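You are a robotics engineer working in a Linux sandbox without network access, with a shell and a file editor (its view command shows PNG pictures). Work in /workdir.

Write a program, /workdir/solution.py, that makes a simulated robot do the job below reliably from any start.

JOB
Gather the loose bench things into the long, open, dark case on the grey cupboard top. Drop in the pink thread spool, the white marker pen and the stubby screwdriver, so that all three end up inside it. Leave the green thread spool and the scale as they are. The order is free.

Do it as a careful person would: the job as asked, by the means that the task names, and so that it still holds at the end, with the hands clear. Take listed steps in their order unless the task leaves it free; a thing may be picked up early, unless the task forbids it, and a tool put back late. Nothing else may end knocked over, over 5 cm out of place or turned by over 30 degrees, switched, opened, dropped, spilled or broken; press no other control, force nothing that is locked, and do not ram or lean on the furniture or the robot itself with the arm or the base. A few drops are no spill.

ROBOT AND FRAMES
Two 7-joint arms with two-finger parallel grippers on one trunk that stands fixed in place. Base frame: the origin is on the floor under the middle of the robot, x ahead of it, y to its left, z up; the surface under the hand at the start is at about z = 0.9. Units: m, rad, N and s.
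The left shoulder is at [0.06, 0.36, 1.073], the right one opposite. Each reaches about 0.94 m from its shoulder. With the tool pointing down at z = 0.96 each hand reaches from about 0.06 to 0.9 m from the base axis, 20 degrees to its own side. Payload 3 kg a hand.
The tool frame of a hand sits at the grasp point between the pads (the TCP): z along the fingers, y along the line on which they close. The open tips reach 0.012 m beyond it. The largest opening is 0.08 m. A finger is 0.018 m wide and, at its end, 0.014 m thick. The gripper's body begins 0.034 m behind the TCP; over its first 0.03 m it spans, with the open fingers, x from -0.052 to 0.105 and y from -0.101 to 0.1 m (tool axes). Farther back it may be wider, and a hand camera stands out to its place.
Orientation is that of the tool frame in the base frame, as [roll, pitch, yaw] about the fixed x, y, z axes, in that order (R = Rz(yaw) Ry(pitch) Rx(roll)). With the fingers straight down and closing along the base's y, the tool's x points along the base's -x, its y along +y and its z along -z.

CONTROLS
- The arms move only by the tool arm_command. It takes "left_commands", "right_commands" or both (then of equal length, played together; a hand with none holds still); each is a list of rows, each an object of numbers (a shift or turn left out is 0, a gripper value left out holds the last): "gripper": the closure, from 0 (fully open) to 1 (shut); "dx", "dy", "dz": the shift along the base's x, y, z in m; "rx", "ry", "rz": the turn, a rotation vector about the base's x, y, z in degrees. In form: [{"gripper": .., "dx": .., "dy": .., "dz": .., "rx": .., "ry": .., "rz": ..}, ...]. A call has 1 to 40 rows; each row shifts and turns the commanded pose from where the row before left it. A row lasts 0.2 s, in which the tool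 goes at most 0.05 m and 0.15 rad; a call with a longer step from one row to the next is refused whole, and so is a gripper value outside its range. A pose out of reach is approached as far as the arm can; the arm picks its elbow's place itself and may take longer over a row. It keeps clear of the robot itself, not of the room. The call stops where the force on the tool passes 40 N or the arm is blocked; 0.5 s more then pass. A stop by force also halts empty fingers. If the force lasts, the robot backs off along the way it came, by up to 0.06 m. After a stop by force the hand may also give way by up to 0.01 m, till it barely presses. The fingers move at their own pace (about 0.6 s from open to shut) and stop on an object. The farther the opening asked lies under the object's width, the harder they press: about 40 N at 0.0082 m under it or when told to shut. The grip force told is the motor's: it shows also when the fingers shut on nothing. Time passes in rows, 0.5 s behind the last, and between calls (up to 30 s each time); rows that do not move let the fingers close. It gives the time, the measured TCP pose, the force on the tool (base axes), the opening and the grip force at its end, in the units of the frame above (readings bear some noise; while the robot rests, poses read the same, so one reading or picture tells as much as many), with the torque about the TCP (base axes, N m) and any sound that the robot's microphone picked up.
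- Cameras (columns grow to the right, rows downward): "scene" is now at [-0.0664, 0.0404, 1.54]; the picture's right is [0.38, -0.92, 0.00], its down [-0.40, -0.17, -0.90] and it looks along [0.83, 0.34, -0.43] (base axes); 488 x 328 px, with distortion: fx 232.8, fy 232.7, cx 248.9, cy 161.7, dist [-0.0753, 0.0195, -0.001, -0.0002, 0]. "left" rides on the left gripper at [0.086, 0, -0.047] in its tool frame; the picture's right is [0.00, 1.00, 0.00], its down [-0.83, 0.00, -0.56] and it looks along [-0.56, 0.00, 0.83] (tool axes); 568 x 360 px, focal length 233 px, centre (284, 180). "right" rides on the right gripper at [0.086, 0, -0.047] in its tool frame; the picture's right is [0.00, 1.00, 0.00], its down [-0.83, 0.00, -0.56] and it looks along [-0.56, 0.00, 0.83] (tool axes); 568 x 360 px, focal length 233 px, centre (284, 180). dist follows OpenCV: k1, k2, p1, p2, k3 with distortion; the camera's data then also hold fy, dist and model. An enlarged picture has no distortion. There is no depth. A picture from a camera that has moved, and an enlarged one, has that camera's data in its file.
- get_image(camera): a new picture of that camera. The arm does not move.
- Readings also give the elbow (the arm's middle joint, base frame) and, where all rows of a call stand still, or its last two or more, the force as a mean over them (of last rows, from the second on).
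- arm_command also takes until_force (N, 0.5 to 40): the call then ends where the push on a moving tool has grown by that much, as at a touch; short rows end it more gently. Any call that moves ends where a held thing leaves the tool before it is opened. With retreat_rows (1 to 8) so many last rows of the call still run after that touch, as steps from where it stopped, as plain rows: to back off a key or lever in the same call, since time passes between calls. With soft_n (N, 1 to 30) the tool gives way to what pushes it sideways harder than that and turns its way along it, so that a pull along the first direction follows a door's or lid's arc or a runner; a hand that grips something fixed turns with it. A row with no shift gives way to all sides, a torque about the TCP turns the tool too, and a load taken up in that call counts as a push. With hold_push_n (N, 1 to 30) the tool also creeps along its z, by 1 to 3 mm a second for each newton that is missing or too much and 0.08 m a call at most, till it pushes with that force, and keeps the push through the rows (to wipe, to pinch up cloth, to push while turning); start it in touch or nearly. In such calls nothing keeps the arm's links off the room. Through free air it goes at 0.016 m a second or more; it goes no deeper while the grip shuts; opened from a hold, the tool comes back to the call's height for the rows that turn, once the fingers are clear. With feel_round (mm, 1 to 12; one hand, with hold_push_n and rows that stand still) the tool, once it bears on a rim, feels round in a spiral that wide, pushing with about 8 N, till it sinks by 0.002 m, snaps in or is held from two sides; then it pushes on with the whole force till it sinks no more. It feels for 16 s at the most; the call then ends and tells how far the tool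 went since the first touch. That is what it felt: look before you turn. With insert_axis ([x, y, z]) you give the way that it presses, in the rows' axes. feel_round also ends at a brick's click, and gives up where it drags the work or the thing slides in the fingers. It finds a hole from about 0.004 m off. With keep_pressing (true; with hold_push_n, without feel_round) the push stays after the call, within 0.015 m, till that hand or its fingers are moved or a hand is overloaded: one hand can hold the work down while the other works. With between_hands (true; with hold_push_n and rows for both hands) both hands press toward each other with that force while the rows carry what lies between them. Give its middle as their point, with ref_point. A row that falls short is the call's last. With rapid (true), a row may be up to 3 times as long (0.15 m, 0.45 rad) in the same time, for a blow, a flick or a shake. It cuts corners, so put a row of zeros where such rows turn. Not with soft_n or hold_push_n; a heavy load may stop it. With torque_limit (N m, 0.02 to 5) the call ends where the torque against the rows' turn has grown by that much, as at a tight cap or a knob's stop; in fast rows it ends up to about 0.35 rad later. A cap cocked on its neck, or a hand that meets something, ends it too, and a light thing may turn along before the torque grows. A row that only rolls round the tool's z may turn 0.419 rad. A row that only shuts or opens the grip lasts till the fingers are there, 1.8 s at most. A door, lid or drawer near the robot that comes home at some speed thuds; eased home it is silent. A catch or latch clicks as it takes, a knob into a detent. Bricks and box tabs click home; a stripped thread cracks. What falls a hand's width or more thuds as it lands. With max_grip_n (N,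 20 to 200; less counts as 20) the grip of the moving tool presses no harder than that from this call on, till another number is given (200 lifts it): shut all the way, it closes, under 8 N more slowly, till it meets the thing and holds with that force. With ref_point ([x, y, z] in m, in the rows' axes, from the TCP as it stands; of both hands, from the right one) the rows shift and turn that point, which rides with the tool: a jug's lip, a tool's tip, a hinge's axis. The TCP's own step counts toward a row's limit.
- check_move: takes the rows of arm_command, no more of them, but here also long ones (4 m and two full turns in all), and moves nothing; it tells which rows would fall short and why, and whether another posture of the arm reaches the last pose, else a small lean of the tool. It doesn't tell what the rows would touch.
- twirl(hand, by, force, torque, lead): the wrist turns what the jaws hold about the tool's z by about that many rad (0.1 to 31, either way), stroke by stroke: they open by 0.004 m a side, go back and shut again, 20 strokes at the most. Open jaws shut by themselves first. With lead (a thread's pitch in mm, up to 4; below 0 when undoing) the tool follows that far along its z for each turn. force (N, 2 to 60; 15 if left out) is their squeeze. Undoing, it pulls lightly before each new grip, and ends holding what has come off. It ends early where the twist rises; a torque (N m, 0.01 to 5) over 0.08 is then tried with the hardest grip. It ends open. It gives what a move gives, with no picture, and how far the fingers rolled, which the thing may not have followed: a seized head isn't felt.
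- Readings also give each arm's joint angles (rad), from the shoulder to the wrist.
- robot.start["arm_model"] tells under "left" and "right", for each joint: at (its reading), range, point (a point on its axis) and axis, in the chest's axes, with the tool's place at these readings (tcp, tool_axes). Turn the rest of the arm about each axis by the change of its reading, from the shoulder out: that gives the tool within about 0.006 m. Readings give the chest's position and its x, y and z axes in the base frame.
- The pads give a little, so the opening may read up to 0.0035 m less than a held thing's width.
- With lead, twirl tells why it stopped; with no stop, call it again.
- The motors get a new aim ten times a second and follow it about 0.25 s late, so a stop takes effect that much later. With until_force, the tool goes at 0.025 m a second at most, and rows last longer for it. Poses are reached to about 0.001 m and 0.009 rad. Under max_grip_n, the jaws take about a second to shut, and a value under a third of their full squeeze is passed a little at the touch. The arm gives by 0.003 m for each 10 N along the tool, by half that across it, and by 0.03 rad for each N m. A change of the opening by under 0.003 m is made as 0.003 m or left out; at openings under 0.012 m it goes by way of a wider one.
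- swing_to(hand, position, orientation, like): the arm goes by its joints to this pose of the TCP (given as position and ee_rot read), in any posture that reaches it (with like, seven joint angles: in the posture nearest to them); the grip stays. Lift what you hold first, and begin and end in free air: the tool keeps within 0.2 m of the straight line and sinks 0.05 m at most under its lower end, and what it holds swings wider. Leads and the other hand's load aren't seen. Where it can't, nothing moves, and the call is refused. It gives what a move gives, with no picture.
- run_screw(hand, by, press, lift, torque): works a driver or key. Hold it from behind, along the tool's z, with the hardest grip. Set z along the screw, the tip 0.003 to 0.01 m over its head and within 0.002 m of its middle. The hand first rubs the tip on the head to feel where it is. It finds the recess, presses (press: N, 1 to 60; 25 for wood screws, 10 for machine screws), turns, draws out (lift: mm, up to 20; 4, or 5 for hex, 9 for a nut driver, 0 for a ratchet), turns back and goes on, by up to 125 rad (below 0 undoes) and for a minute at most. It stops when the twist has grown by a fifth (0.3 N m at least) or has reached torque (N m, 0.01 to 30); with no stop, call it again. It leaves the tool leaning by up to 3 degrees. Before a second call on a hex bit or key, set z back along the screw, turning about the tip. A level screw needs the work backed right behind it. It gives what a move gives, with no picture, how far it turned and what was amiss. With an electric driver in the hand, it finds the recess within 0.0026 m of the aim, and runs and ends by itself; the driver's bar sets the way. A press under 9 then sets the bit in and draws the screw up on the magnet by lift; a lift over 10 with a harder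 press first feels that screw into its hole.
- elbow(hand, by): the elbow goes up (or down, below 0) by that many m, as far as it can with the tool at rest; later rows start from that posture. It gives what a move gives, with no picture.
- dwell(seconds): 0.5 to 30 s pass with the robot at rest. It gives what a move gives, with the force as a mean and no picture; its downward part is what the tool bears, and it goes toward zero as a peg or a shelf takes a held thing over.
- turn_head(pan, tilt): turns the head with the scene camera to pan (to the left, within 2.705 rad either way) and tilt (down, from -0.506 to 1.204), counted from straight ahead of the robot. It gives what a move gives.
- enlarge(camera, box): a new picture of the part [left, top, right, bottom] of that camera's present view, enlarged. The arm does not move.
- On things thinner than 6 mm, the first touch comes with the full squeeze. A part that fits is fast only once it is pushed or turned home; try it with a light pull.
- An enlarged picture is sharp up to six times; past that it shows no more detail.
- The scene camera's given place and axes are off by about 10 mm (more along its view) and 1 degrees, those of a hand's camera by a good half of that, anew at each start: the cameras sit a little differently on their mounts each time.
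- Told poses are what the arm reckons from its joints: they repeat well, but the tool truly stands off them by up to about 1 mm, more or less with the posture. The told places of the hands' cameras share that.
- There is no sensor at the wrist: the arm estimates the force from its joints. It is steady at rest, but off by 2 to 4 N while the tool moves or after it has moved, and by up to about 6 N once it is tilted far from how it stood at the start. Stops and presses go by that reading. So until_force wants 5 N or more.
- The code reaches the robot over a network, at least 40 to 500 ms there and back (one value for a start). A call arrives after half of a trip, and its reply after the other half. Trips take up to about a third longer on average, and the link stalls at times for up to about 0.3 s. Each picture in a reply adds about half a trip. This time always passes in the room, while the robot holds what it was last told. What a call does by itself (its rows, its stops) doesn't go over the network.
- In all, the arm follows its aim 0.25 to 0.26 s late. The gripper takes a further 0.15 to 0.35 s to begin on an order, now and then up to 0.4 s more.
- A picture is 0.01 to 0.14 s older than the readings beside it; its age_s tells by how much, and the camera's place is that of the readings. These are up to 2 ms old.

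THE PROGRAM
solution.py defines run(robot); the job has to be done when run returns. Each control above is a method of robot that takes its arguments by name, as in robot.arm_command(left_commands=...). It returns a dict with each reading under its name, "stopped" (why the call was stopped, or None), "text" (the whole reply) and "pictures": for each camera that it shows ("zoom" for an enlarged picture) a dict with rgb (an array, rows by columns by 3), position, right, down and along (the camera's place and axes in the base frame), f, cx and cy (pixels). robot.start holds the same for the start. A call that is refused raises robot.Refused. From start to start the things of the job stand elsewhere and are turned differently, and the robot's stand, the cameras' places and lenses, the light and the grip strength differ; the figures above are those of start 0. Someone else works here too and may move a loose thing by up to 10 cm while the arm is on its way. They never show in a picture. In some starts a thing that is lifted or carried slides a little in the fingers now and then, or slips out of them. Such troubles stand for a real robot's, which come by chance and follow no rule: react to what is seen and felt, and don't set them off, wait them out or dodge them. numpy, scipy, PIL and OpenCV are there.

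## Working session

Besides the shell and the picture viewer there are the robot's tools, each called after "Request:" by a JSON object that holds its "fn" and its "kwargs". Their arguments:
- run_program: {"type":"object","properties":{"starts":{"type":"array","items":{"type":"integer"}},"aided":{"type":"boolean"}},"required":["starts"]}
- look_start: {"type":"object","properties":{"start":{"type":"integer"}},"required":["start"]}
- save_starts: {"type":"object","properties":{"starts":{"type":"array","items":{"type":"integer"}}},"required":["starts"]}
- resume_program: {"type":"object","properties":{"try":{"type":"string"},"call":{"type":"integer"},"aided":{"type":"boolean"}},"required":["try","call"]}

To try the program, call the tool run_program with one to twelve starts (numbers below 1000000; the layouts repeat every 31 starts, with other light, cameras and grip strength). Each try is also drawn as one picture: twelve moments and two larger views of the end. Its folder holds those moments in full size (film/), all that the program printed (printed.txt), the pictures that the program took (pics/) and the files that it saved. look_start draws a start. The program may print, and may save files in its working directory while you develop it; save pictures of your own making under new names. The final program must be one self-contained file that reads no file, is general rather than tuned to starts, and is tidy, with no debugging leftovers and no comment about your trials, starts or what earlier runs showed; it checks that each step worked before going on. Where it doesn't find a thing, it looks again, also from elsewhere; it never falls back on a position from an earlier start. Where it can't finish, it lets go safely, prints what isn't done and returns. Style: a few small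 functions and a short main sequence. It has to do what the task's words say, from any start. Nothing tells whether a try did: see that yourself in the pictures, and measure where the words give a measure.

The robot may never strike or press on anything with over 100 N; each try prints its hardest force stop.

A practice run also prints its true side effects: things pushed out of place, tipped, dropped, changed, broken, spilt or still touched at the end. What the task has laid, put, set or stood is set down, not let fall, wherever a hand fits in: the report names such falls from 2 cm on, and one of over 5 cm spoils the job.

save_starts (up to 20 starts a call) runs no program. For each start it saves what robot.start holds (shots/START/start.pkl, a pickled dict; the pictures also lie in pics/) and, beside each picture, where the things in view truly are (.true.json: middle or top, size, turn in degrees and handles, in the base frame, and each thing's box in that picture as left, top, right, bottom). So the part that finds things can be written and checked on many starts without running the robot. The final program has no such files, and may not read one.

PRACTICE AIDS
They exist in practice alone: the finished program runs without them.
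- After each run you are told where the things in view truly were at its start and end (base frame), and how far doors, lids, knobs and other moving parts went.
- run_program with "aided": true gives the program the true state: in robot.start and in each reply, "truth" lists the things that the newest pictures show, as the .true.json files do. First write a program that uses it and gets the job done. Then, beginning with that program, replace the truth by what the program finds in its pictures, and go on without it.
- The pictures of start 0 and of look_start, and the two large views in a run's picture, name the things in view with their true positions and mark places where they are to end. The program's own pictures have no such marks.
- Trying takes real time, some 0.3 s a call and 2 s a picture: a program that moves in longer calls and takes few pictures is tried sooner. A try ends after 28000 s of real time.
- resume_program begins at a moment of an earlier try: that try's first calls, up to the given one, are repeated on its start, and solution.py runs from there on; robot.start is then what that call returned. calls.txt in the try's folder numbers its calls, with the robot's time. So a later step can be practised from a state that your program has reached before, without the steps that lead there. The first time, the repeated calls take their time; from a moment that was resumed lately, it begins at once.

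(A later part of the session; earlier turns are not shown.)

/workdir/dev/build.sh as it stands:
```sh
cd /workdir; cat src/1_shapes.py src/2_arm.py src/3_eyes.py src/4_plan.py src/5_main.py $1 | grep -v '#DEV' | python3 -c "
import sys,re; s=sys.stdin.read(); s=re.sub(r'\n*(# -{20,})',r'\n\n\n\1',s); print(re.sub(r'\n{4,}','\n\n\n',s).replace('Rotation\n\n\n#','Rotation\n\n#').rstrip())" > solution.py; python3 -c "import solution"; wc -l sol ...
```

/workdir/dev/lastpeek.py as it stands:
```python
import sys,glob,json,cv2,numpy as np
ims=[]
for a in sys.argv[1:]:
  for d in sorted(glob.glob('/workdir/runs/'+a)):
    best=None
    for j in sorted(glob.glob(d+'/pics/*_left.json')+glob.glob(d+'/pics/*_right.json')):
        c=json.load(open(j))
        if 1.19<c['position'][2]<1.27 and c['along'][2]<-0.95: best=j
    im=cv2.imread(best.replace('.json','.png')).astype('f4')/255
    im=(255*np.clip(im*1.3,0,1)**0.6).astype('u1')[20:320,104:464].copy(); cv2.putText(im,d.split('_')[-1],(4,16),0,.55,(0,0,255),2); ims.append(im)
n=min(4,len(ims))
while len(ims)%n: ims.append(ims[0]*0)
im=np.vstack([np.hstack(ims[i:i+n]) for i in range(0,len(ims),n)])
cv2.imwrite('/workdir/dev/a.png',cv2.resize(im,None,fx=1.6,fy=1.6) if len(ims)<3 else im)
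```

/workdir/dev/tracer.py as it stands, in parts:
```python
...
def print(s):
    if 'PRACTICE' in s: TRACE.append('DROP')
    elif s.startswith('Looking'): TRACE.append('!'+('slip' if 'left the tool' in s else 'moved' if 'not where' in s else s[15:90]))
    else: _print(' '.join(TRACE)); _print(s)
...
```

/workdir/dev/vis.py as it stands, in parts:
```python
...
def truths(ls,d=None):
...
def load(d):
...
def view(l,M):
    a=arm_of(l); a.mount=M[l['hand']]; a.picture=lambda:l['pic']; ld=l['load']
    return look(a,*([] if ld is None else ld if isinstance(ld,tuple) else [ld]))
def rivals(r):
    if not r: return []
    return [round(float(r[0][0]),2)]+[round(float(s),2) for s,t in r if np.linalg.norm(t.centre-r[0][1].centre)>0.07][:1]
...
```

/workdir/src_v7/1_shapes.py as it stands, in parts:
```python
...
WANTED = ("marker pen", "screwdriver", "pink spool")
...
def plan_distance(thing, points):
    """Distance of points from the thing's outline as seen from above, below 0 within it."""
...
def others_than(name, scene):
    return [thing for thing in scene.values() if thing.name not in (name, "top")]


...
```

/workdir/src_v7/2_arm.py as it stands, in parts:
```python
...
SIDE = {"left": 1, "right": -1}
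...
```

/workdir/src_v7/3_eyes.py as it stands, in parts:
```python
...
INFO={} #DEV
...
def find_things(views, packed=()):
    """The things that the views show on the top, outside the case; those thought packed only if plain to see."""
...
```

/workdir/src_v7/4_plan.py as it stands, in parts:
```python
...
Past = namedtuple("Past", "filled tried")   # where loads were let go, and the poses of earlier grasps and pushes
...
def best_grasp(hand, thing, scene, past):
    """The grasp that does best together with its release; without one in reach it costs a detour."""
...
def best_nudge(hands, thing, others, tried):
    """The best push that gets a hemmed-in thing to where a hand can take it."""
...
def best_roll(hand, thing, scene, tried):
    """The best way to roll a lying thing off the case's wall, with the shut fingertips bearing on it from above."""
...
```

```bash
cd /workdir/dev; cat > t_end.py <<'E'
from vis import *
np.set_printoptions(precision=3,suppress=True,linewidth=200)
for a in sys.argv[1:]:
    d=sorted(glob.glob('/workdir/runs/'+a))[-1]; L,M=load(d)
    k=len(L)
    while L[k-1]['by']=='survey': k-=1
    ls=L[k:]; V=[view(l,M) for l in ls]; T=truths(ls,d)
    S=find_things(V,set()); print(d,len(V),{n:(t.centre,t.axis) for n,t in S.items()})
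    print('  truth',{n:(t.centre,t.axis) for n,t in T.items()})
    for n in WANTED:
        if n in T and plan_distance(T['case'],T[n].centre)>0:
            print('  ',n,'seen' if n in S else 'NOT seen',rivals(INFO[n]))
            for h in SIDE: print('    ',h,best_grasp(h,T[n],T,Past([],[])),best_roll(h,T[n],T,[]))
            print('    ',best_nudge(SIDE,T[n],others_than(n,T),[]))
E
python3 t_end.py 033_start47 033_start48; python3 lastpeek.py 033_start47 033_start48
```

```text
/workdir/runs/033_start47 3 {'top': (array([ 0.795, -0.048,  0.9  ]), array([1., 0., 0.])), 'case': (array([0.924, 0.127, 0.943]), array([1.   , 0.001, 0.   ])), 'scale': (array([ 0.679, -0.227,  0.909]), array([-0.03,  1.  ,  0.  ])), 'green spool': (array([ 1.04 , -0.146,  0.921]), array([0., 0., 1.])), 'marker pen': (array([0.868, 0.039, 0.909]), array([-0.99,  0.14,  0.  ]))}
  truth {'scale': (array([ 0.67 , -0.23 ,  0.909]), array([ 0., -1.,  0.])), 'green spool': (array([ 1.038, -0.15 ,  0.921]), array([0., 0., 1.])), 'pink spool': (array([0.969, 0.156, 0.918]), array([ 0.139, -0.99 ,  0.   ])), 'case': (array([0.923, 0.125, 0.943]), array([1., 0., 0.])), 'marker pen': (array([0.869, 0.042, 0.908]), array([-0.993,  0.122,  0.   ])), 'screwdriver': (array([0.825, 0.126, 0.913]), array([-0.982, -0.191,  0.   ]))}
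   marker pen seen [0.85, 0.16]
     left None None
     right None None
     None
/workdir/runs/033_start48 3 {'top': (array([ 0.787, -0.104,  0.9  ]), array([1., 0., 0.])), 'case': (array([0.935, 0.131, 0.943]), array([0.906, 0.422, 0.   ])), 'scale': (array([ 0.673, -0.281,  0.909]), array([0.031, 1.   , 0.   ])), 'green spool': (array([ 0.912, -0.201,  0.921]), array([0., 0., 1.])), 'pink spool': (array([ 0.934, -0.063,  0.914]), array([-0.293,  0.956,  0.   ]))}
  truth {'scale': (array([ 0.67 , -0.28 ,  0.909]), array([ 0., -1.,  0.])), 'green spool': (array([ 0.912, -0.2  ,  0.921]), array([0., 0., 1.])), 'pink spool': (array([ 0.935, -0.062,  0.914]), array([1., 0., 0.])), 'case': (array([0.935, 0.13 , 0.943]), array([0.914, 0.407, 0.   ])), 'marker pen': (array([0.89 , 0.102, 0.913]), array([0.695, 0.719, 0.   ])), 'screwdriver': (array([0.862, 0.128, 0.92 ]), array([0.839, 0.545, 0.   ]))}
   pink spool seen [0.88]
     left None None
     right None None
     None
```

View /workdir/runs/033_start47/film.png

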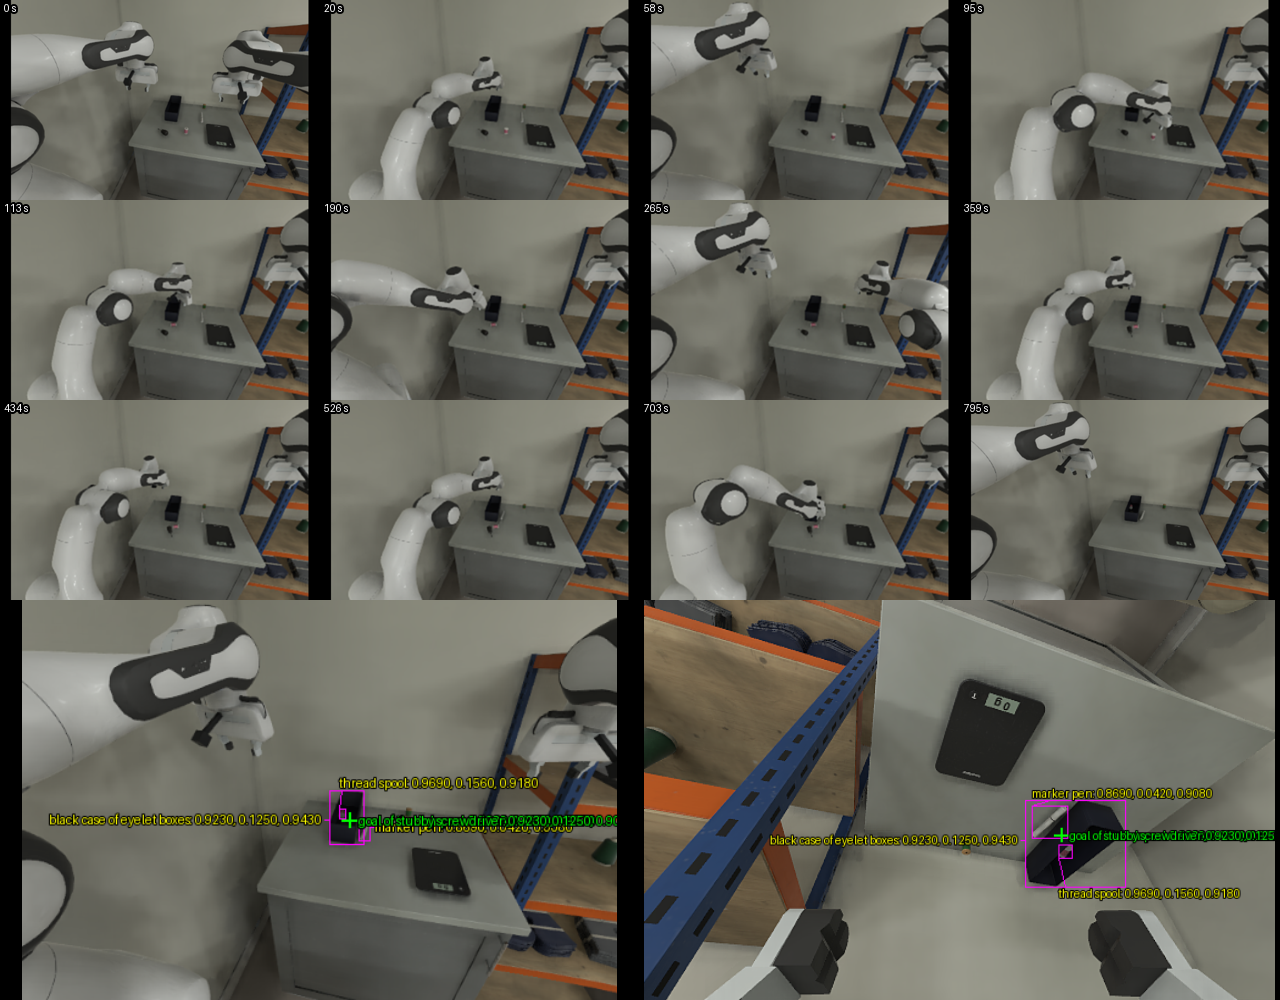

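```bash
cd /workdir; sh dev/build.sh; awk 'length>120{print FILENAME": "FNR": "length}' solution.py; grep -n -i "DEV\|INFO\|truth\|pickle\|open(\|start[0-9 ]\|trial" solution.py; python3 -m pyflakes solution.py 2>&1 | head; python3 - <<'E'
import ast,re
s=open('/workdir/solution.py').read(); t=ast.parse(s)
names=[n.name for n in ast.walk(t) if isinstance(n,(ast.FunctionDef,ast.ClassDef))]+[x.id for n in t.body if isinstance(n,ast.Assign) for y in n.targets for x in ast.walk(y) if isinstance(x,ast.Name)]
print('unused:',[n for n in names if len(re.findall(r'\b'+n+r'\b',s))<2])
print(sorted([(n.end_lineno-n.lineno+1,n.name) for n in ast.walk(t) if isinstance(n,ast.FunctionDef)])[-8:])
E
diff <(cat sol_final1.py) solution.py | grep -c '^[<>]'; cp solution.py sol_final2.py
```

```text
1153 solution.py
242:    """Evenly spaced poses after start up to goal, each a row apart."""
python3.13: No module named pyflakes
unused: ['run', '__init__']
[(17, 'best_nudge'), (17, 'best_release'), (17, 'hints'), (18, 'best_roll'), (18, 'best_stroke'), (20, 'grasps'), (20, 'match'), (20, 'survey')]
163
```

Request:
{"fn": "run_program", "kwargs": {"starts": [124,125,126,127,128,129,130,131,132,133,134,135], "aided": false}}

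```text
start 124: the program ran to its end; ended at 331 s after 120 calls; force stops 0; side effects: none; picture: runs/034_start124/film.png
truly, at the start (base frame, m): thread spool middle [0.608, 0.0, 0.921], turned -39.0 degrees; black case of eyelet boxes middle [0.942, 0.127, 0.943], turned 123.0 degrees; marker pen middle [0.684, 0.297, 0.909], turned 140.0 degrees; stubby screwdriver middle [0.769, 0.044, 0.916], turned 72.0 degrees; kitchen scale tare button middle [0.634, -0.285, 0.919], slid to -0.0 (shut 0.0, open 0.002); kitchen scale middle [0.72, -0.23, 0.909], turned -90.0 degrees
truly, at the end (base frame, m): thread spool middle [0.861, 0.214, 0.918], turned -168.0 degrees; black case of eyelet boxes middle [0.942, 0.127, 0.943], turned 124.0 degrees; marker pen middle [0.931, 0.187, 0.914], turned 109.0 degrees; stubby screwdriver middle [0.911, 0.151, 0.918], turned -72.0 degrees
truly, parts that move: kitchen scale tare button slides from 0 (shut) to 2 (open) mm: -0 at the start, -0 to -0 on the way, -0 at the end; packing cupboard door turns from 0 (shut) to 108 (open) degrees: 0 at the start, 0 to 0 on the way, 0 at the end
Looking again: the marker pen is not where it was.
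Looking again: the left arm fell short: stopped in row 4 (left hand): the held thing left the tool; the commanded pose is now the measured one.
All three things are in the case.

start 125: the program ran to its end; ended at 197 s after 84 calls; force stops 0; side effects: none; picture: runs/034_start125/film.png
truly, at the start (base frame, m): thread spool middle [0.696, 0.02, 0.921], turned -121.0 degrees; black case of eyelet boxes middle [0.965, 0.132, 0.943], turned 79.0 degrees; marker pen middle [0.544, 0.25, 0.909], turned -171.0 degrees; stubby screwdriver middle [0.772, 0.209, 0.916], turned -73.0 degrees; kitchen scale tare button middle [0.584, -0.285, 0.919], slid to -0.0 (shut 0.0, open 0.002); kitchen scale middle [0.67, -0.23, 0.909], turned -90.0 degrees
truly, at the end (base frame, m): thread spool middle [0.991, 0.233, 0.918], turned -130.0 degrees; black case of eyelet boxes middle [0.967, 0.132, 0.943], turned 80.0 degrees; marker pen middle [0.995, 0.141, 0.914], turned 91.0 degrees; stubby screwdriver middle [0.946, 0.07, 0.92], turned -137.0 degrees
truly, parts that move: kitchen scale tare button slides from 0 (shut) to 2 (open) mm: -0 at the start, -0 to -0 on the way, -0 at the end
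All three things are in the case.

start 126: the program ran to its end; ended at 214 s after 84 calls; force stops 0; side effects: none; picture: runs/034_start126/film.png
truly, at the start (base frame, m): thread spool middle [0.584, -0.175, 0.921], turned -13.0 degrees; black case of eyelet boxes middle [0.915, 0.119, 0.943], turned 127.0 degrees; marker pen middle [0.697, 0.073, 0.909], turned -154.0 degrees; stubby screwdriver middle [0.656, 0.197, 0.916], turned 92.0 degrees; kitchen scale middle [0.72, -0.33, 0.909], turned -90.0 degrees; kitchen scale tare button middle [0.634, -0.385, 0.919], slid to -0.0 (shut 0.0, open 0.002)
truly, at the end (base frame, m): thread spool middle [0.92, 0.067, 0.925], turned 29.0 degrees; black case of eyelet boxes middle [0.916, 0.12, 0.943], turned 127.0 degrees; marker pen middle [0.84, 0.163, 0.913], turned 123.0 degrees; stubby screwdriver middle [0.895, 0.205, 0.914], turned 118.0 degrees
truly, parts that move: kitchen scale tare button slides from 0 (shut) to 2 (open) mm: -0 at the start, -0 to -0 on the way, -0 at the end; packing cupboard door turns from 0 (shut) to 108 (open) degrees: 0 at the start, 0 to 0 on the way, 0 at the end
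All three things are in the case.

start 127: the program ran to its end; ended at 307 s after 120 calls; force stops 0; side effects: none; picture: runs/034_start127/film.png
truly, at the start (base frame, m): thread spool middle [0.518, 0.194, 0.921], turned -158.0 degrees; black case of eyelet boxes middle [0.848, 0.19, 0.943], turned 87.0 degrees; marker pen middle [0.663, 0.172, 0.909], turned -163.0 degrees; stubby screwdriver middle [0.535, 0.307, 0.916], turned 157.0 degrees
truly, at the end (base frame, m): thread spool middle [0.84, 0.138, 0.918], turned 159.0 degrees; black case of eyelet boxes middle [0.848, 0.19, 0.943], turned 87.0 degrees; marker pen middle [0.869, 0.194, 0.914], turned -90.0 degrees; stubby screwdriver middle [0.828, 0.266, 0.92], turned -116.0 degrees
truly, parts that move: kitchen scale tare button slides from 0 (shut) to 2 (open) mm: -0 at the start, -0 to -0 on the way, -0 at the end; packing cupboard door turns from 0 (shut) to 108 (open) degrees: 0 at the start, 0 to 0 on the way, 0 at the end
Looking again: the pink spool is not where it was.
Looking again: the left arm fell short: stopped in row 12 (left hand): the held thing left the tool; the commanded pose is now the measured one.
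All three things are in the case.

start 128: the program ran to its end; ended at 302 s after 123 calls; force stops 0; side effects: none; picture: runs/034_start128/film.png
truly, at the start (base frame, m): thread spool middle [0.867, -0.214, 0.921], turned -58.0 degrees; black case of eyelet boxes middle [0.98, 0.165, 0.943], turned -163.0 degrees; marker pen middle [0.634, 0.127, 0.909], turned -126.0 degrees; stubby screwdriver middle [0.716, -0.067, 0.916], turned -162.0 degrees; kitchen scale tare button middle [0.634, -0.385, 0.919], slid to -0.0 (shut 0.0, open 0.002); kitchen scale middle [0.72, -0.33, 0.909], turned -90.0 degrees
truly, at the end (base frame, m): thread spool middle [0.859, 0.124, 0.918], turned -125.0 degrees; black case of eyelet boxes middle [0.98, 0.165, 0.943], turned -163.0 degrees; marker pen middle [0.907, 0.177, 0.914], turned 19.0 degrees; stubby screwdriver middle [0.927, 0.154, 0.92], turned 33.0 degrees
truly, parts that move: kitchen scale tare button slides from 0 (shut) to 2 (open) mm: -0 at the start, -0 to -0 on the way, -0 at the end; packing cupboard door turns from 0 (shut) to 108 (open) degrees: 0 at the start, 0 to 0 on the way, 0 at the end
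Looking again: the marker pen is not where it was.
Looking again: the right arm cannot bring the pink spool to the case.
All three things are in the case.

start 129: the program ran to its end; ended at 469 s after 144 calls; force stops 0; side effects: none; picture: runs/034_start129/film.png
truly, at the start (base frame, m): thread spool middle [0.557, -0.021, 0.921], turned -143.0 degrees; black case of eyelet boxes middle [0.832, 0.113, 0.943], turned -93.0 degrees; marker pen middle [0.643, -0.078, 0.909], turned 92.0 degrees; stubby screwdriver middle [0.563, 0.182, 0.916], turned 129.0 degrees; kitchen scale tare button middle [0.584, -0.335, 0.919], slid to -0.0 (shut 0.0, open 0.002); kitchen scale middle [0.67, -0.28, 0.909], turned -90.0 degrees
truly, at the end (base frame, m): thread spool middle [0.844, 0.208, 0.918], turned -120.0 degrees; black case of eyelet boxes middle [0.832, 0.113, 0.943], turned -93.0 degrees; marker pen middle [0.838, 0.114, 0.913], turned 107.0 degrees; stubby screwdriver middle [0.794, 0.02, 0.916], turned -100.0 degrees
truly, parts that move: kitchen scale tare button slides from 0 (shut) to 2 (open) mm: -0 at the start, -0 to -0 on the way, -0 at the end; packing cupboard door turns from 0 (shut) to 108 (open) degrees: 0 at the start, 0 to 0 on the way, 0 at the end
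Looking again: the left arm fell short: stopped in row 4 (left hand): the held thing left the tool; the commanded pose is now the measured one.
Looking again: the left arm fell short: stopped in row 9 (left hand): the held thing left the tool; the commanded pose is now the measured one.
All three things are in the case.

start 130: the program ran to its end; ended at 204 s after 83 calls; force stops 0; side effects: none; picture: runs/034_start130/film.png
truly, at the start (base frame, m): thread spool middle [0.528, 0.1, 0.921], turned -39.0 degrees; black case of eyelet boxes middle [0.868, 0.124, 0.943], turned -135.0 degrees; marker pen middle [0.65, 0.142, 0.909], turned -63.0 degrees; stubby screwdriver middle [0.668, 0.32, 0.916], turned -110.0 degrees; kitchen scale tare button middle [0.584, -0.285, 0.919], slid to -0.0 (shut 0.0, open 0.002); kitchen scale middle [0.67, -0.23, 0.909], turned -90.0 degrees
truly, at the end (base frame, m): thread spool middle [0.795, 0.088, 0.918], turned 165.0 degrees; black case of eyelet boxes middle [0.868, 0.124, 0.943], turned -135.0 degrees; marker pen middle [0.909, 0.119, 0.914], turned 51.0 degrees; stubby screwdriver middle [0.848, 0.111, 0.92], turned 45.0 degrees
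truly, parts that move: kitchen scale tare button slides from 0 (shut) to 2 (open) mm: -0 at the start, -0 to -0 on the way, -0 at the end; packing cupboard door turns from 0 (shut) to 108 (open) degrees: 0 at the start, 0 to 0 on the way, 0 at the end
All three things are in the case.

start 131: the program ran to its end; ended at 861 s after 253 calls; force stops 0; side effects: none; picture: runs/034_start131/film.png
truly, at the start (base frame, m): thread spool middle [0.907, -0.193, 0.921], turned 90.0 degrees; black case of eyelet boxes middle [0.893, -0.095, 0.943], turned 175.0 degrees; marker pen middle [0.595, -0.045, 0.909], turned -84.0 degrees; stubby screwdriver middle [0.712, 0.251, 0.916], turned 50.0 degrees; kitchen scale tare button middle [0.584, -0.335, 0.919], slid to -0.0 (shut 0.0, open 0.002); kitchen scale middle [0.67, -0.28, 0.909], turned -90.0 degrees
truly, at the end (base frame, m): thread spool middle [0.889, -0.085, 0.918], turned 30.0 degrees; black case of eyelet boxes middle [0.893, -0.095, 0.943], turned 175.0 degrees; marker pen middle [0.882, -0.123, 0.912], turned 179.0 degrees; stubby screwdriver middle [0.815, -0.074, 0.92], turned 20.0 degrees
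truly, parts that move: kitchen scale tare button slides from 0 (shut) to 2 (open) mm: -0 at the start, -0 to -0 on the way, -0 at the end; packing cupboard door turns from 0 (shut) to 108 (open) degrees: 0 at the start, 0 to 0 on the way, 0 at the end
Looking again: the marker pen is not where it was.
Looking again: the right arm fell short: stopped in row 7 (right hand): the held thing left the tool; the commanded pose is now the measured one.
Looking again: the right arm fell short: stopped in row 5 (right hand): the held thing left the tool; the commanded pose is now the measured one.
Looking again: the left arm fell short: stopped in row 4 (left hand): the held thing left the tool; the commanded pose is now the measured one.
Looking again: the right arm fell short: stopped in row 4 (right hand): the held thing left the tool; the commanded pose is now the measured one.
All three things are in the case.

start 132: the program ran to its end; ended at 196 s after 83 calls; force stops 0; side effects: none; picture: runs/034_start132/film.png
truly, at the start (base frame, m): thread spool middle [0.718, 0.019, 0.921], turned -167.0 degrees; black case of eyelet boxes middle [0.85, -0.124, 0.943], turned 178.0 degrees; marker pen middle [0.708, 0.127, 0.909], turned -82.0 degrees; stubby screwdriver middle [0.766, 0.27, 0.916], turned -72.0 degrees; kitchen scale tare button middle [0.584, -0.335, 0.919], slid to -0.0 (shut 0.0, open 0.002); kitchen scale middle [0.67, -0.28, 0.909], turned -90.0 degrees; thread spool middle [0.86, -0.241, 0.921], turned 0.0 degrees
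truly, at the end (base frame, m): thread spool middle [0.752, -0.11, 0.918], turned -39.0 degrees; black case of eyelet boxes middle [0.85, -0.124, 0.943], turned 178.0 degrees; marker pen middle [0.871, -0.132, 0.914], turned -172.0 degrees; stubby screwdriver middle [0.792, -0.137, 0.918], turned 25.0 degrees
truly, parts that move: kitchen scale tare button slides from 0 (shut) to 2 (open) mm: -0 at the start, -0 to -0 on the way, -0 at the end
All three things are in the case.

start 133: the program ran to its end; ended at 205 s after 88 calls; force stops 0; side effects: none; picture: runs/034_start133/film.png
truly, at the start (base frame, m): thread spool middle [0.691, -0.142, 0.921], turned 166.0 degrees; black case of eyelet boxes middle [0.825, 0.158, 0.943], turned 75.0 degrees; marker pen middle [0.644, 0.042, 0.909], turned 10.0 degrees; stubby screwdriver middle [0.633, 0.211, 0.916], turned 83.0 degrees; kitchen scale tare button middle [0.634, -0.335, 0.919], slid to -0.0 (shut 0.0, open 0.002); kitchen scale middle [0.72, -0.28, 0.909], turned -90.0 degrees
truly, at the end (base frame, m): thread spool middle [0.781, 0.09, 0.925], turned -19.0 degrees; black case of eyelet boxes middle [0.824, 0.158, 0.943], turned 76.0 degrees; marker pen middle [0.847, 0.149, 0.912], turned 62.0 degrees; stubby screwdriver middle [0.831, 0.249, 0.913], turned 60.0 degrees
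truly, parts that move: kitchen scale tare button slides from 0 (shut) to 2 (open) mm: -0 at the start, -0 to -0 on the way, -0 at the end; packing cupboard door turns from 0 (shut) to 108 (open) degrees: 0 at the start, 0 to 0 on the way, 0 at the end
All three things are in the case.

start 134: the program ran to its end; ended at 196 s after 83 calls; force stops 0; side effects: none; picture: runs/034_start134/film.png
truly, at the start (base frame, m): thread spool middle [0.555, 0.051, 0.921], turned 132.0 degrees; black case of eyelet boxes middle [0.943, 0.047, 0.943], turned -93.0 degrees; marker pen middle [0.567, -0.029, 0.909], turned -163.0 degrees; stubby screwdriver middle [0.698, -0.103, 0.916], turned -25.0 degrees; kitchen scale tare button middle [0.584, -0.335, 0.919], slid to -0.0 (shut 0.0, open 0.002); kitchen scale middle [0.67, -0.28, 0.909], turned -90.0 degrees
truly, at the end (base frame, m): thread spool middle [0.917, 0.156, 0.925], turned 174.0 degrees; black case of eyelet boxes middle [0.943, 0.047, 0.943], turned -93.0 degrees; marker pen middle [0.927, 0.038, 0.912], turned 86.0 degrees; stubby screwdriver middle [0.962, 0.071, 0.913], turned -113.0 degrees
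truly, parts that move: kitchen scale tare button slides from 0 (shut) to 2 (open) mm: -0 at the start, -0 to -0 on the way, -0 at the end; packing cupboard door turns from 0 (shut) to 108 (open) degrees: 0 at the start, 0 to 0 on the way, 0 at the end
All three things are in the case.

start 135: the program ran to its end; ended at 204 s after 84 calls; force stops 0; side effects: none; picture: runs/034_start135/film.png
truly, at the start (base frame, m): thread spool middle [0.834, -0.194, 0.921], turned 92.0 degrees; black case of eyelet boxes middle [0.921, 0.113, 0.943], turned -125.0 degrees; marker pen middle [0.642, 0.251, 0.909], turned -39.0 degrees; stubby screwdriver middle [0.609, -0.079, 0.916], turned 112.0 degrees; kitchen scale tare button middle [0.584, -0.335, 0.919], slid to -0.0 (shut 0.0, open 0.002); kitchen scale middle [0.67, -0.28, 0.909], turned -90.0 degrees
truly, at the end (base frame, m): thread spool middle [0.862, 0.048, 0.925], turned 97.0 degrees; black case of eyelet boxes middle [0.921, 0.113, 0.943], turned -125.0 degrees; marker pen middle [0.878, 0.046, 0.913], turned -89.0 degrees; stubby screwdriver middle [0.964, 0.141, 0.916], turned 65.0 degrees
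truly, parts that move: kitchen scale tare button slides from 0 (shut) to 2 (open) mm: -0 at the start, -0 to -0 on the way, -0 at the end; packing cupboard door turns from 0 (shut) to 108 (open) degrees: 0 at the start, 0 to 0 on the way, 0 at the end
All three things are in the case.
```

```bash
cd /workdir/dev; cat > inside.py <<'E'
import numpy as np,sys
# start: case(x,y,yaw) spool pen screwdriver (x,y,z)
D={124:((.942,.127,124),(.861,.214,.918),(.931,.187,.914),(.911,.151,.918)),
125:((.967,.132,80),(.991,.233,.918),(.995,.141,.914),(.946,.07,.92)),
126:((.916,.12,127),(.92,.067,.925),(.84,.163,.913),(.895,.205,.914)),
127:((.848,.19,87),(.84,.138,.918),(.869,.194,.914),(.828,.266,.92)),
128:((.98,.165,-163),(.859,.124,.918),(.907,.177,.914),(.927,.154,.92)),
129:((.832,.113,-93),(.844,.208,.918),(.838,.114,.913),(.794,.02,.916)),
130:((.868,.124,-135),(.795,.088,.918),(.909,.119,.914),(.848,.111,.92)),
131:((.893,-.095,175),(.889,-.085,.918),(.882,-.123,.912),(.815,-.074,.92)),
132:((.85,-.124,178),(.752,-.11,.918),(.871,-.132,.914),(.792,-.137,.918)),
133:((.824,.158,76),(.781,.09,.925),(.847,.149,.912),(.831,.249,.913)),
134:((.943,.047,-93),(.917,.156,.925),(.927,.038,.912),(.962,.071,.913)),
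135:((.921,.113,-125),(.862,.048,.925),(.878,.046,.913),(.964,.141,.916))}
def check(D):
  for s,(c,*T) in D.items():
    a=np.radians(c[2]); R=np.array([[np.cos(a),np.sin(a)],[-np.sin(a),np.cos(a)]])
    L=[R@(np.array(t[:2])-c[:2]) for t in T]
    print(s,[np.round(l*1000).astype(int).tolist() for l in L],all(abs(l[0])<.151 and abs(l[1])<.0485 and t[2]<.96 for l,t in zip(L,T)))
if __name__=='__main__': check(D)
E
python3 inside.py; python3 lastpeek.py '034_*'
```

```text
124 [[117, 19], [56, -24], [37, 12]] True
125 [[104, -6], [14, -26], [-65, 10]] True
126 [[-45, 29], [80, 35], [81, -34]] True
127 [[-52, 5], [5, -21], [75, 24]] True
128 [[128, 4], [66, -33], [54, -5]] True
129 [[-95, 7], [-1, 6], [95, -33]] True
130 [[77, -26], [-25, 33], [23, -5]] True
131 [[5, -10], [9, 29], [80, -14]] True
132 [[98, -11], [-21, 7], [58, 15]] True
133 [[-76, 25], [-3, -24], [90, 15]] True
134 [[-107, -32], [10, -16], [-25, 18]] True
135 [[87, -11], [80, 3], [-48, 19]] True
```

View /workdir/dev/a.png

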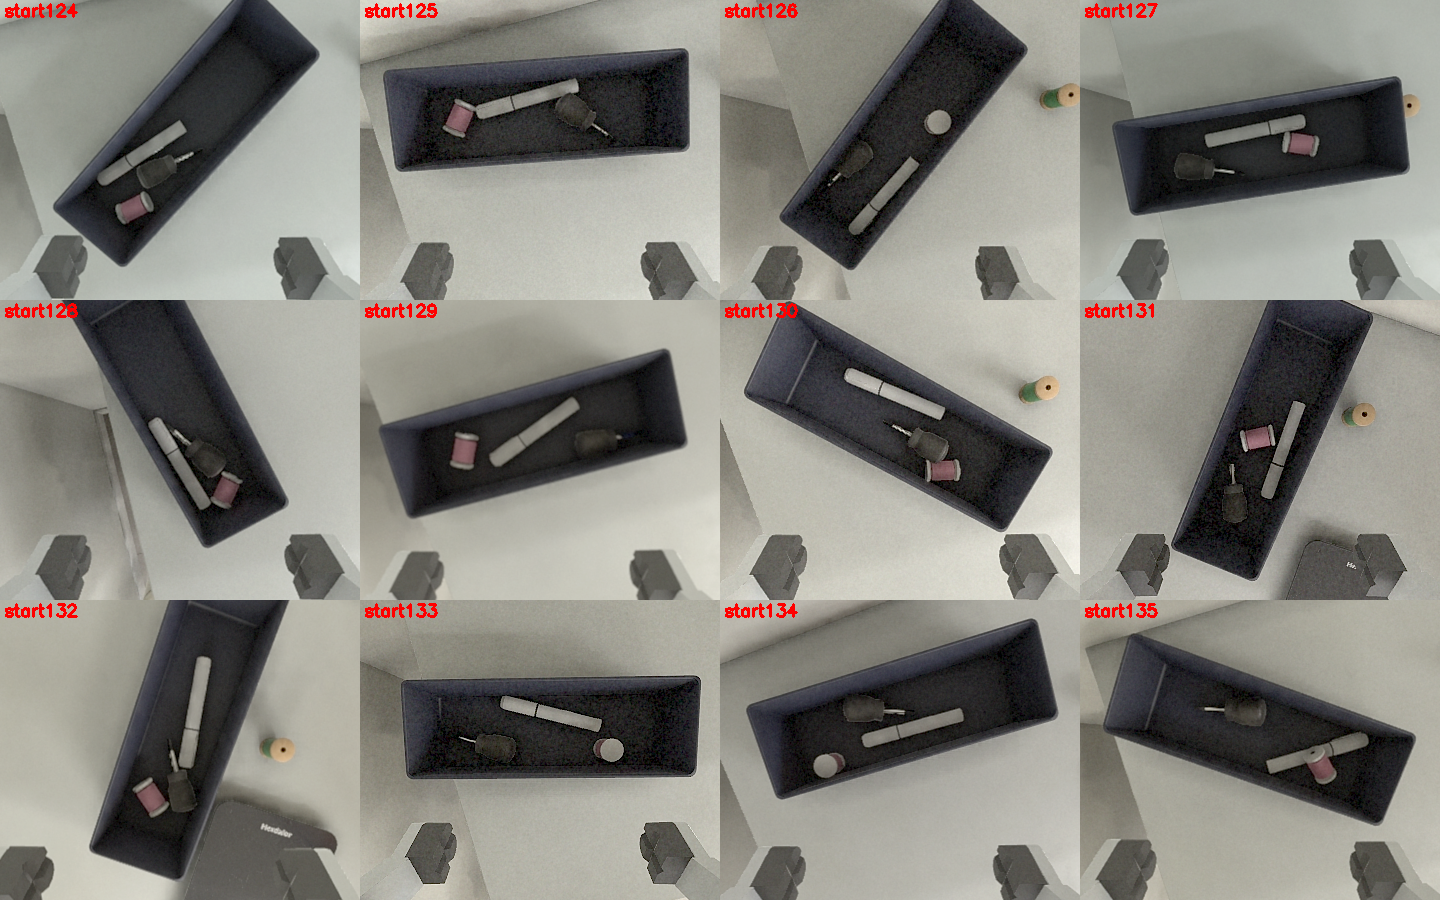

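Request:
{"fn": "run_program", "kwargs": {"starts": [136,137,138,139,140,141,142,143,144], "aided": false}}

```text
start 136: the program ran to its end; ended at 240 s after 98 calls; force stops 0; side effects: none; picture: runs/035_start136/film.png
truly, at the start (base frame, m): thread spool middle [0.669, -0.047, 0.921], turned -5.0 degrees; black case of eyelet boxes middle [0.891, 0.177, 0.943], turned 131.0 degrees; marker pen middle [0.559, 0.06, 0.909], turned 34.0 degrees; stubby screwdriver middle [0.631, 0.218, 0.916], turned 15.0 degrees; kitchen scale tare button middle [0.584, -0.335, 0.919], slid to -0.0 (shut 0.0, open 0.002); kitchen scale middle [0.67, -0.28, 0.909], turned -90.0 degrees
truly, at the end (base frame, m): thread spool middle [0.883, 0.16, 0.918], turned -44.0 degrees; black case of eyelet boxes middle [0.891, 0.177, 0.943], turned 131.0 degrees; marker pen middle [0.858, 0.207, 0.912], turned -22.0 degrees; stubby screwdriver middle [0.866, 0.253, 0.917], turned -41.0 degrees
truly, parts that move: kitchen scale tare button slides from 0 (shut) to 2 (open) mm: -0 at the start, -0 to -0 on the way, -0 at the end; packing cupboard door turns from 0 (shut) to 108 (open) degrees: 0 at the start, 0 to 0 on the way, 0 at the end
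Looking again: the pink spool is not where it was.
All three things are in the case.

start 137: the program ran to its end; ended at 276 s after 98 calls; force stops 0; side effects: none; picture: runs/035_start137/film.png
truly, at the start (base frame, m): thread spool middle [0.741, -0.089, 0.921], turned 48.0 degrees; black case of eyelet boxes middle [0.958, 0.113, 0.943], turned -59.0 degrees; marker pen middle [0.528, -0.096, 0.909], turned 163.0 degrees; stubby screwdriver middle [0.635, 0.126, 0.916], turned -90.0 degrees; kitchen scale tare button middle [0.584, -0.335, 0.919], slid to -0.0 (shut 0.0, open 0.002); kitchen scale middle [0.67, -0.28, 0.909], turned -90.0 degrees
truly, at the end (base frame, m): thread spool middle [0.872, 0.21, 0.918], turned -162.0 degrees; black case of eyelet boxes middle [0.958, 0.113, 0.943], turned -59.0 degrees; marker pen middle [0.951, 0.168, 0.912], turned 107.0 degrees; stubby screwdriver middle [0.911, 0.133, 0.921], turned -64.0 degrees
truly, parts that move: kitchen scale tare button slides from 0 (shut) to 2 (open) mm: -0 at the start, -0 to -0 on the way, -0 at the end; packing cupboard door turns from 0 (shut) to 108 (open) degrees: 0 at the start, 0 to 0 on the way, 0 at the end
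Looking again: the marker pen is not where it was.
All three things are in the case.

start 138: the program ran to its end; ended at 304 s after 119 calls; force stops 0; side effects: none; picture: runs/035_start138/film.png
truly, at the start (base frame, m): thread spool middle [0.878, -0.195, 0.921], turned 120.0 degrees; black case of eyelet boxes middle [0.9, 0.059, 0.943], turned 85.0 degrees; marker pen middle [0.536, -0.094, 0.909], turned -128.0 degrees; stubby screwdriver middle [0.717, 0.2, 0.916], turned 93.0 degrees; kitchen scale tare button middle [0.584, -0.335, 0.919], slid to -0.0 (shut 0.0, open 0.002); kitchen scale middle [0.67, -0.28, 0.909], turned -90.0 degrees
truly, at the end (base frame, m): thread spool middle [0.859, -0.034, 0.918], turned -5.0 degrees; black case of eyelet boxes middle [0.9, 0.059, 0.943], turned 85.0 degrees; marker pen middle [0.898, 0.094, 0.913], turned 78.0 degrees; stubby screwdriver middle [0.926, -0.041, 0.913], turned -82.0 degrees
truly, parts that move: kitchen scale tare button slides from 0 (shut) to 2 (open) mm: -0 at the start, -0 to -0 on the way, -0 at the end; packing cupboard door turns from 0 (shut) to 108 (open) degrees: 0 at the start, 0 to 0 on the way, 0 at the end
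Looking again: the marker pen is not where it was.
Looking again: the right arm fell short: stopped in row 6 (right hand): the held thing left the tool; the commanded pose is now the measured one.
All three things are in the case.

start 139: the program ran to its end; ended at 386 s after 123 calls; force stops 0; side effects: screwdriver on the floor; picture: runs/035_start139/film.png
truly, at the start (base frame, m): thread spool middle [0.527, 0.19, 0.921], turned -44.0 degrees; black case of eyelet boxes middle [0.924, 0.189, 0.943], turned 29.0 degrees; marker pen middle [0.65, -0.078, 0.909], turned 59.0 degrees; stubby screwdriver middle [0.537, 0.074, 0.916], turned 99.0 degrees; kitchen scale tare button middle [0.584, -0.335, 0.919], slid to -0.0 (shut 0.0, open 0.002); kitchen scale middle [0.67, -0.28, 0.909], turned -90.0 degrees
truly, at the end (base frame, m): thread spool middle [0.998, 0.254, 0.918], turned -77.0 degrees; black case of eyelet boxes middle [0.924, 0.189, 0.943], turned 29.0 degrees; marker pen middle [0.881, 0.161, 0.913], turned -168.0 degrees
truly, parts that move: kitchen scale tare button slides from 0 (shut) to 2 (open) mm: -0 at the start, -0 to -0 on the way, -0 at the end; packing cupboard door turns from 0 (shut) to 108 (open) degrees: 0 at the start, 0 to 0 on the way, 0 at the end
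Looking again: the left arm fell short: stopped in row 5 (left hand): the held thing left the tool; the commanded pose is now the measured one.
Looking again: the left arm fell short: stopped in row 7 (left hand): the held thing left the tool; the commanded pose is now the measured one.
Not done: not seen in the case: screwdriver.

start 140: the program ran to its end; ended at 266 s after 98 calls; force stops 0; side effects: none; picture: runs/035_start140/film.png
truly, at the start (base frame, m): thread spool middle [0.658, 0.0, 0.921], turned -38.0 degrees; black case of eyelet boxes middle [0.923, 0.125, 0.943], turned 0.0 degrees; marker pen middle [0.871, -0.119, 0.909], turned 179.0 degrees; stubby screwdriver middle [0.626, 0.164, 0.916], turned 58.0 degrees; kitchen scale tare button middle [0.584, -0.285, 0.919], slid to -0.0 (shut 0.0, open 0.002); kitchen scale middle [0.67, -0.23, 0.909], turned -90.0 degrees
truly, at the end (base frame, m): thread spool middle [0.966, 0.1, 0.918], turned 127.0 degrees; black case of eyelet boxes middle [0.923, 0.125, 0.943], turned -1.0 degrees; marker pen middle [0.862, 0.11, 0.912], turned 171.0 degrees; stubby screwdriver middle [0.892, 0.14, 0.918], turned -30.0 degrees
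truly, parts that move: kitchen scale tare button slides from 0 (shut) to 2 (open) mm: -0 at the start, -0 to -0 on the way, -0 at the end; packing cupboard door turns from 0 (shut) to 108 (open) degrees: 0 at the start, 0 to 0 on the way, 0 at the end
Looking again: the pink spool is not where it was.
All three things are in the case.

start 141: the program ran to its end; ended at 544 s after 163 calls; force stops 0; side effects: none; picture: runs/035_start141/film.png
truly, at the start (base frame, m): thread spool middle [0.737, -0.04, 0.921], turned 92.0 degrees; black case of eyelet boxes middle [0.935, 0.13, 0.943], turned 24.0 degrees; marker pen middle [0.663, -0.161, 0.909], turned 7.0 degrees; stubby screwdriver middle [0.577, -0.077, 0.916], turned 99.0 degrees; kitchen scale tare button middle [0.584, -0.335, 0.919], slid to -0.0 (shut 0.0, open 0.002); kitchen scale middle [0.67, -0.28, 0.909], turned -90.0 degrees
truly, at the end (base frame, m): thread spool middle [0.84, 0.053, 0.918], turned 123.0 degrees; black case of eyelet boxes middle [0.935, 0.13, 0.943], turned 25.0 degrees; marker pen middle [0.912, 0.107, 0.912], turned 38.0 degrees; stubby screwdriver middle [0.828, 0.069, 0.933], turned -114.0 degrees
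truly, parts that move: kitchen scale tare button slides from 0 (shut) to 2 (open) mm: -0 at the start, -0 to -0 on the way, -0 at the end; packing cupboard door turns from 0 (shut) to 108 (open) degrees: 0 at the start, 0 to 0 on the way, 0 at the end
Looking again: the screwdriver is not where it was.
Looking again: the left arm fell short: stopped in row 5 (left hand): the held thing left the tool; the commanded pose is now the measured one.
Looking again: the left arm fell short: stopped in row 4 (left hand): the held thing left the tool; the commanded pose is now the measured one.
All three things are in the case.

start 142: the program ran to its end; ended at 220 s after 87 calls; force stops 0; side effects: none; picture: runs/035_start142/film.png
truly, at the start (base frame, m): thread spool middle [0.789, -0.008, 0.921], turned 93.0 degrees; black case of eyelet boxes middle [0.957, 0.093, 0.943], turned 104.0 degrees; marker pen middle [0.608, 0.062, 0.909], turned -119.0 degrees; stubby screwdriver middle [0.777, 0.147, 0.916], turned -28.0 degrees; kitchen scale tare button middle [0.584, -0.285, 0.919], slid to -0.0 (shut 0.0, open 0.002); kitchen scale middle [0.67, -0.23, 0.909], turned -90.0 degrees
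truly, at the end (base frame, m): thread spool middle [0.893, 0.218, 0.925], turned -158.0 degrees; black case of eyelet boxes middle [0.958, 0.093, 0.943], turned 103.0 degrees; marker pen middle [0.982, 0.135, 0.914], turned 103.0 degrees; stubby screwdriver middle [0.935, 0.161, 0.92], turned -78.0 degrees
truly, parts that move: kitchen scale tare button slides from 0 (shut) to 2 (open) mm: -0 at the start, -0 to -0 on the way, -0 at the end; packing cupboard door turns from 0 (shut) to 108 (open) degrees: 0 at the start, 0 to 0 on the way, 0 at the end
All three things are in the case.

start 143: the program ran to its end; ended at 266 s after 99 calls; force stops 0; side effects: none; picture: runs/035_start143/film.png
truly, at the start (base frame, m): thread spool middle [0.556, -0.01, 0.921], turned -19.0 degrees; black case of eyelet boxes middle [0.919, 0.089, 0.943], turned 90.0 degrees; marker pen middle [0.784, 0.046, 0.909], turned 85.0 degrees; stubby screwdriver middle [0.641, 0.059, 0.916], turned 22.0 degrees; kitchen scale tare button middle [0.584, -0.335, 0.919], slid to -0.0 (shut 0.0, open 0.002); kitchen scale middle [0.67, -0.28, 0.909], turned -90.0 degrees
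truly, at the end (base frame, m): thread spool middle [0.895, 0.173, 0.925], turned 1.0 degrees; black case of eyelet boxes middle [0.919, 0.089, 0.943], turned 90.0 degrees; marker pen middle [0.915, 0.164, 0.914], turned 76.0 degrees; stubby screwdriver middle [0.932, 0.06, 0.918], turned -94.0 degrees
truly, parts that move: kitchen scale tare button slides from 0 (shut) to 2 (open) mm: -0 at the start, -0 to -0 on the way, -0 at the end; packing cupboard door turns from 0 (shut) to 108 (open) degrees: 0 at the start, 0 to 0 on the way, 0 at the end
All three things are in the case.

start 144: the program ran to its end; ended at 254 s after 104 calls; force stops 0; side effects: none; picture: runs/035_start144/film.png
truly, at the start (base frame, m): thread spool middle [0.557, -0.06, 0.921], turned 133.0 degrees; black case of eyelet boxes middle [0.938, 0.19, 0.943], turned 97.0 degrees; marker pen middle [0.695, 0.226, 0.909], turned 3.0 degrees; stubby screwdriver middle [0.597, 0.333, 0.916], turned -163.0 degrees
truly, at the end (base frame, m): thread spool middle [0.949, 0.273, 0.918], turned -84.0 degrees; black case of eyelet boxes middle [0.938, 0.19, 0.943], turned 97.0 degrees; marker pen middle [0.906, 0.236, 0.912], turned -71.0 degrees; stubby screwdriver middle [0.973, 0.123, 0.913], turned -87.0 degrees
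truly, parts that move: kitchen scale tare button slides from 0 (shut) to 2 (open) mm: -0 at the start, -0 to -0 on the way, -0 at the end; packing cupboard door turns from 0 (shut) to 108 (open) degrees: 0 at the start, 0 to 0 on the way, 0 at the end
Looking again: the marker pen is not where it was.
All three things are in the case.
```

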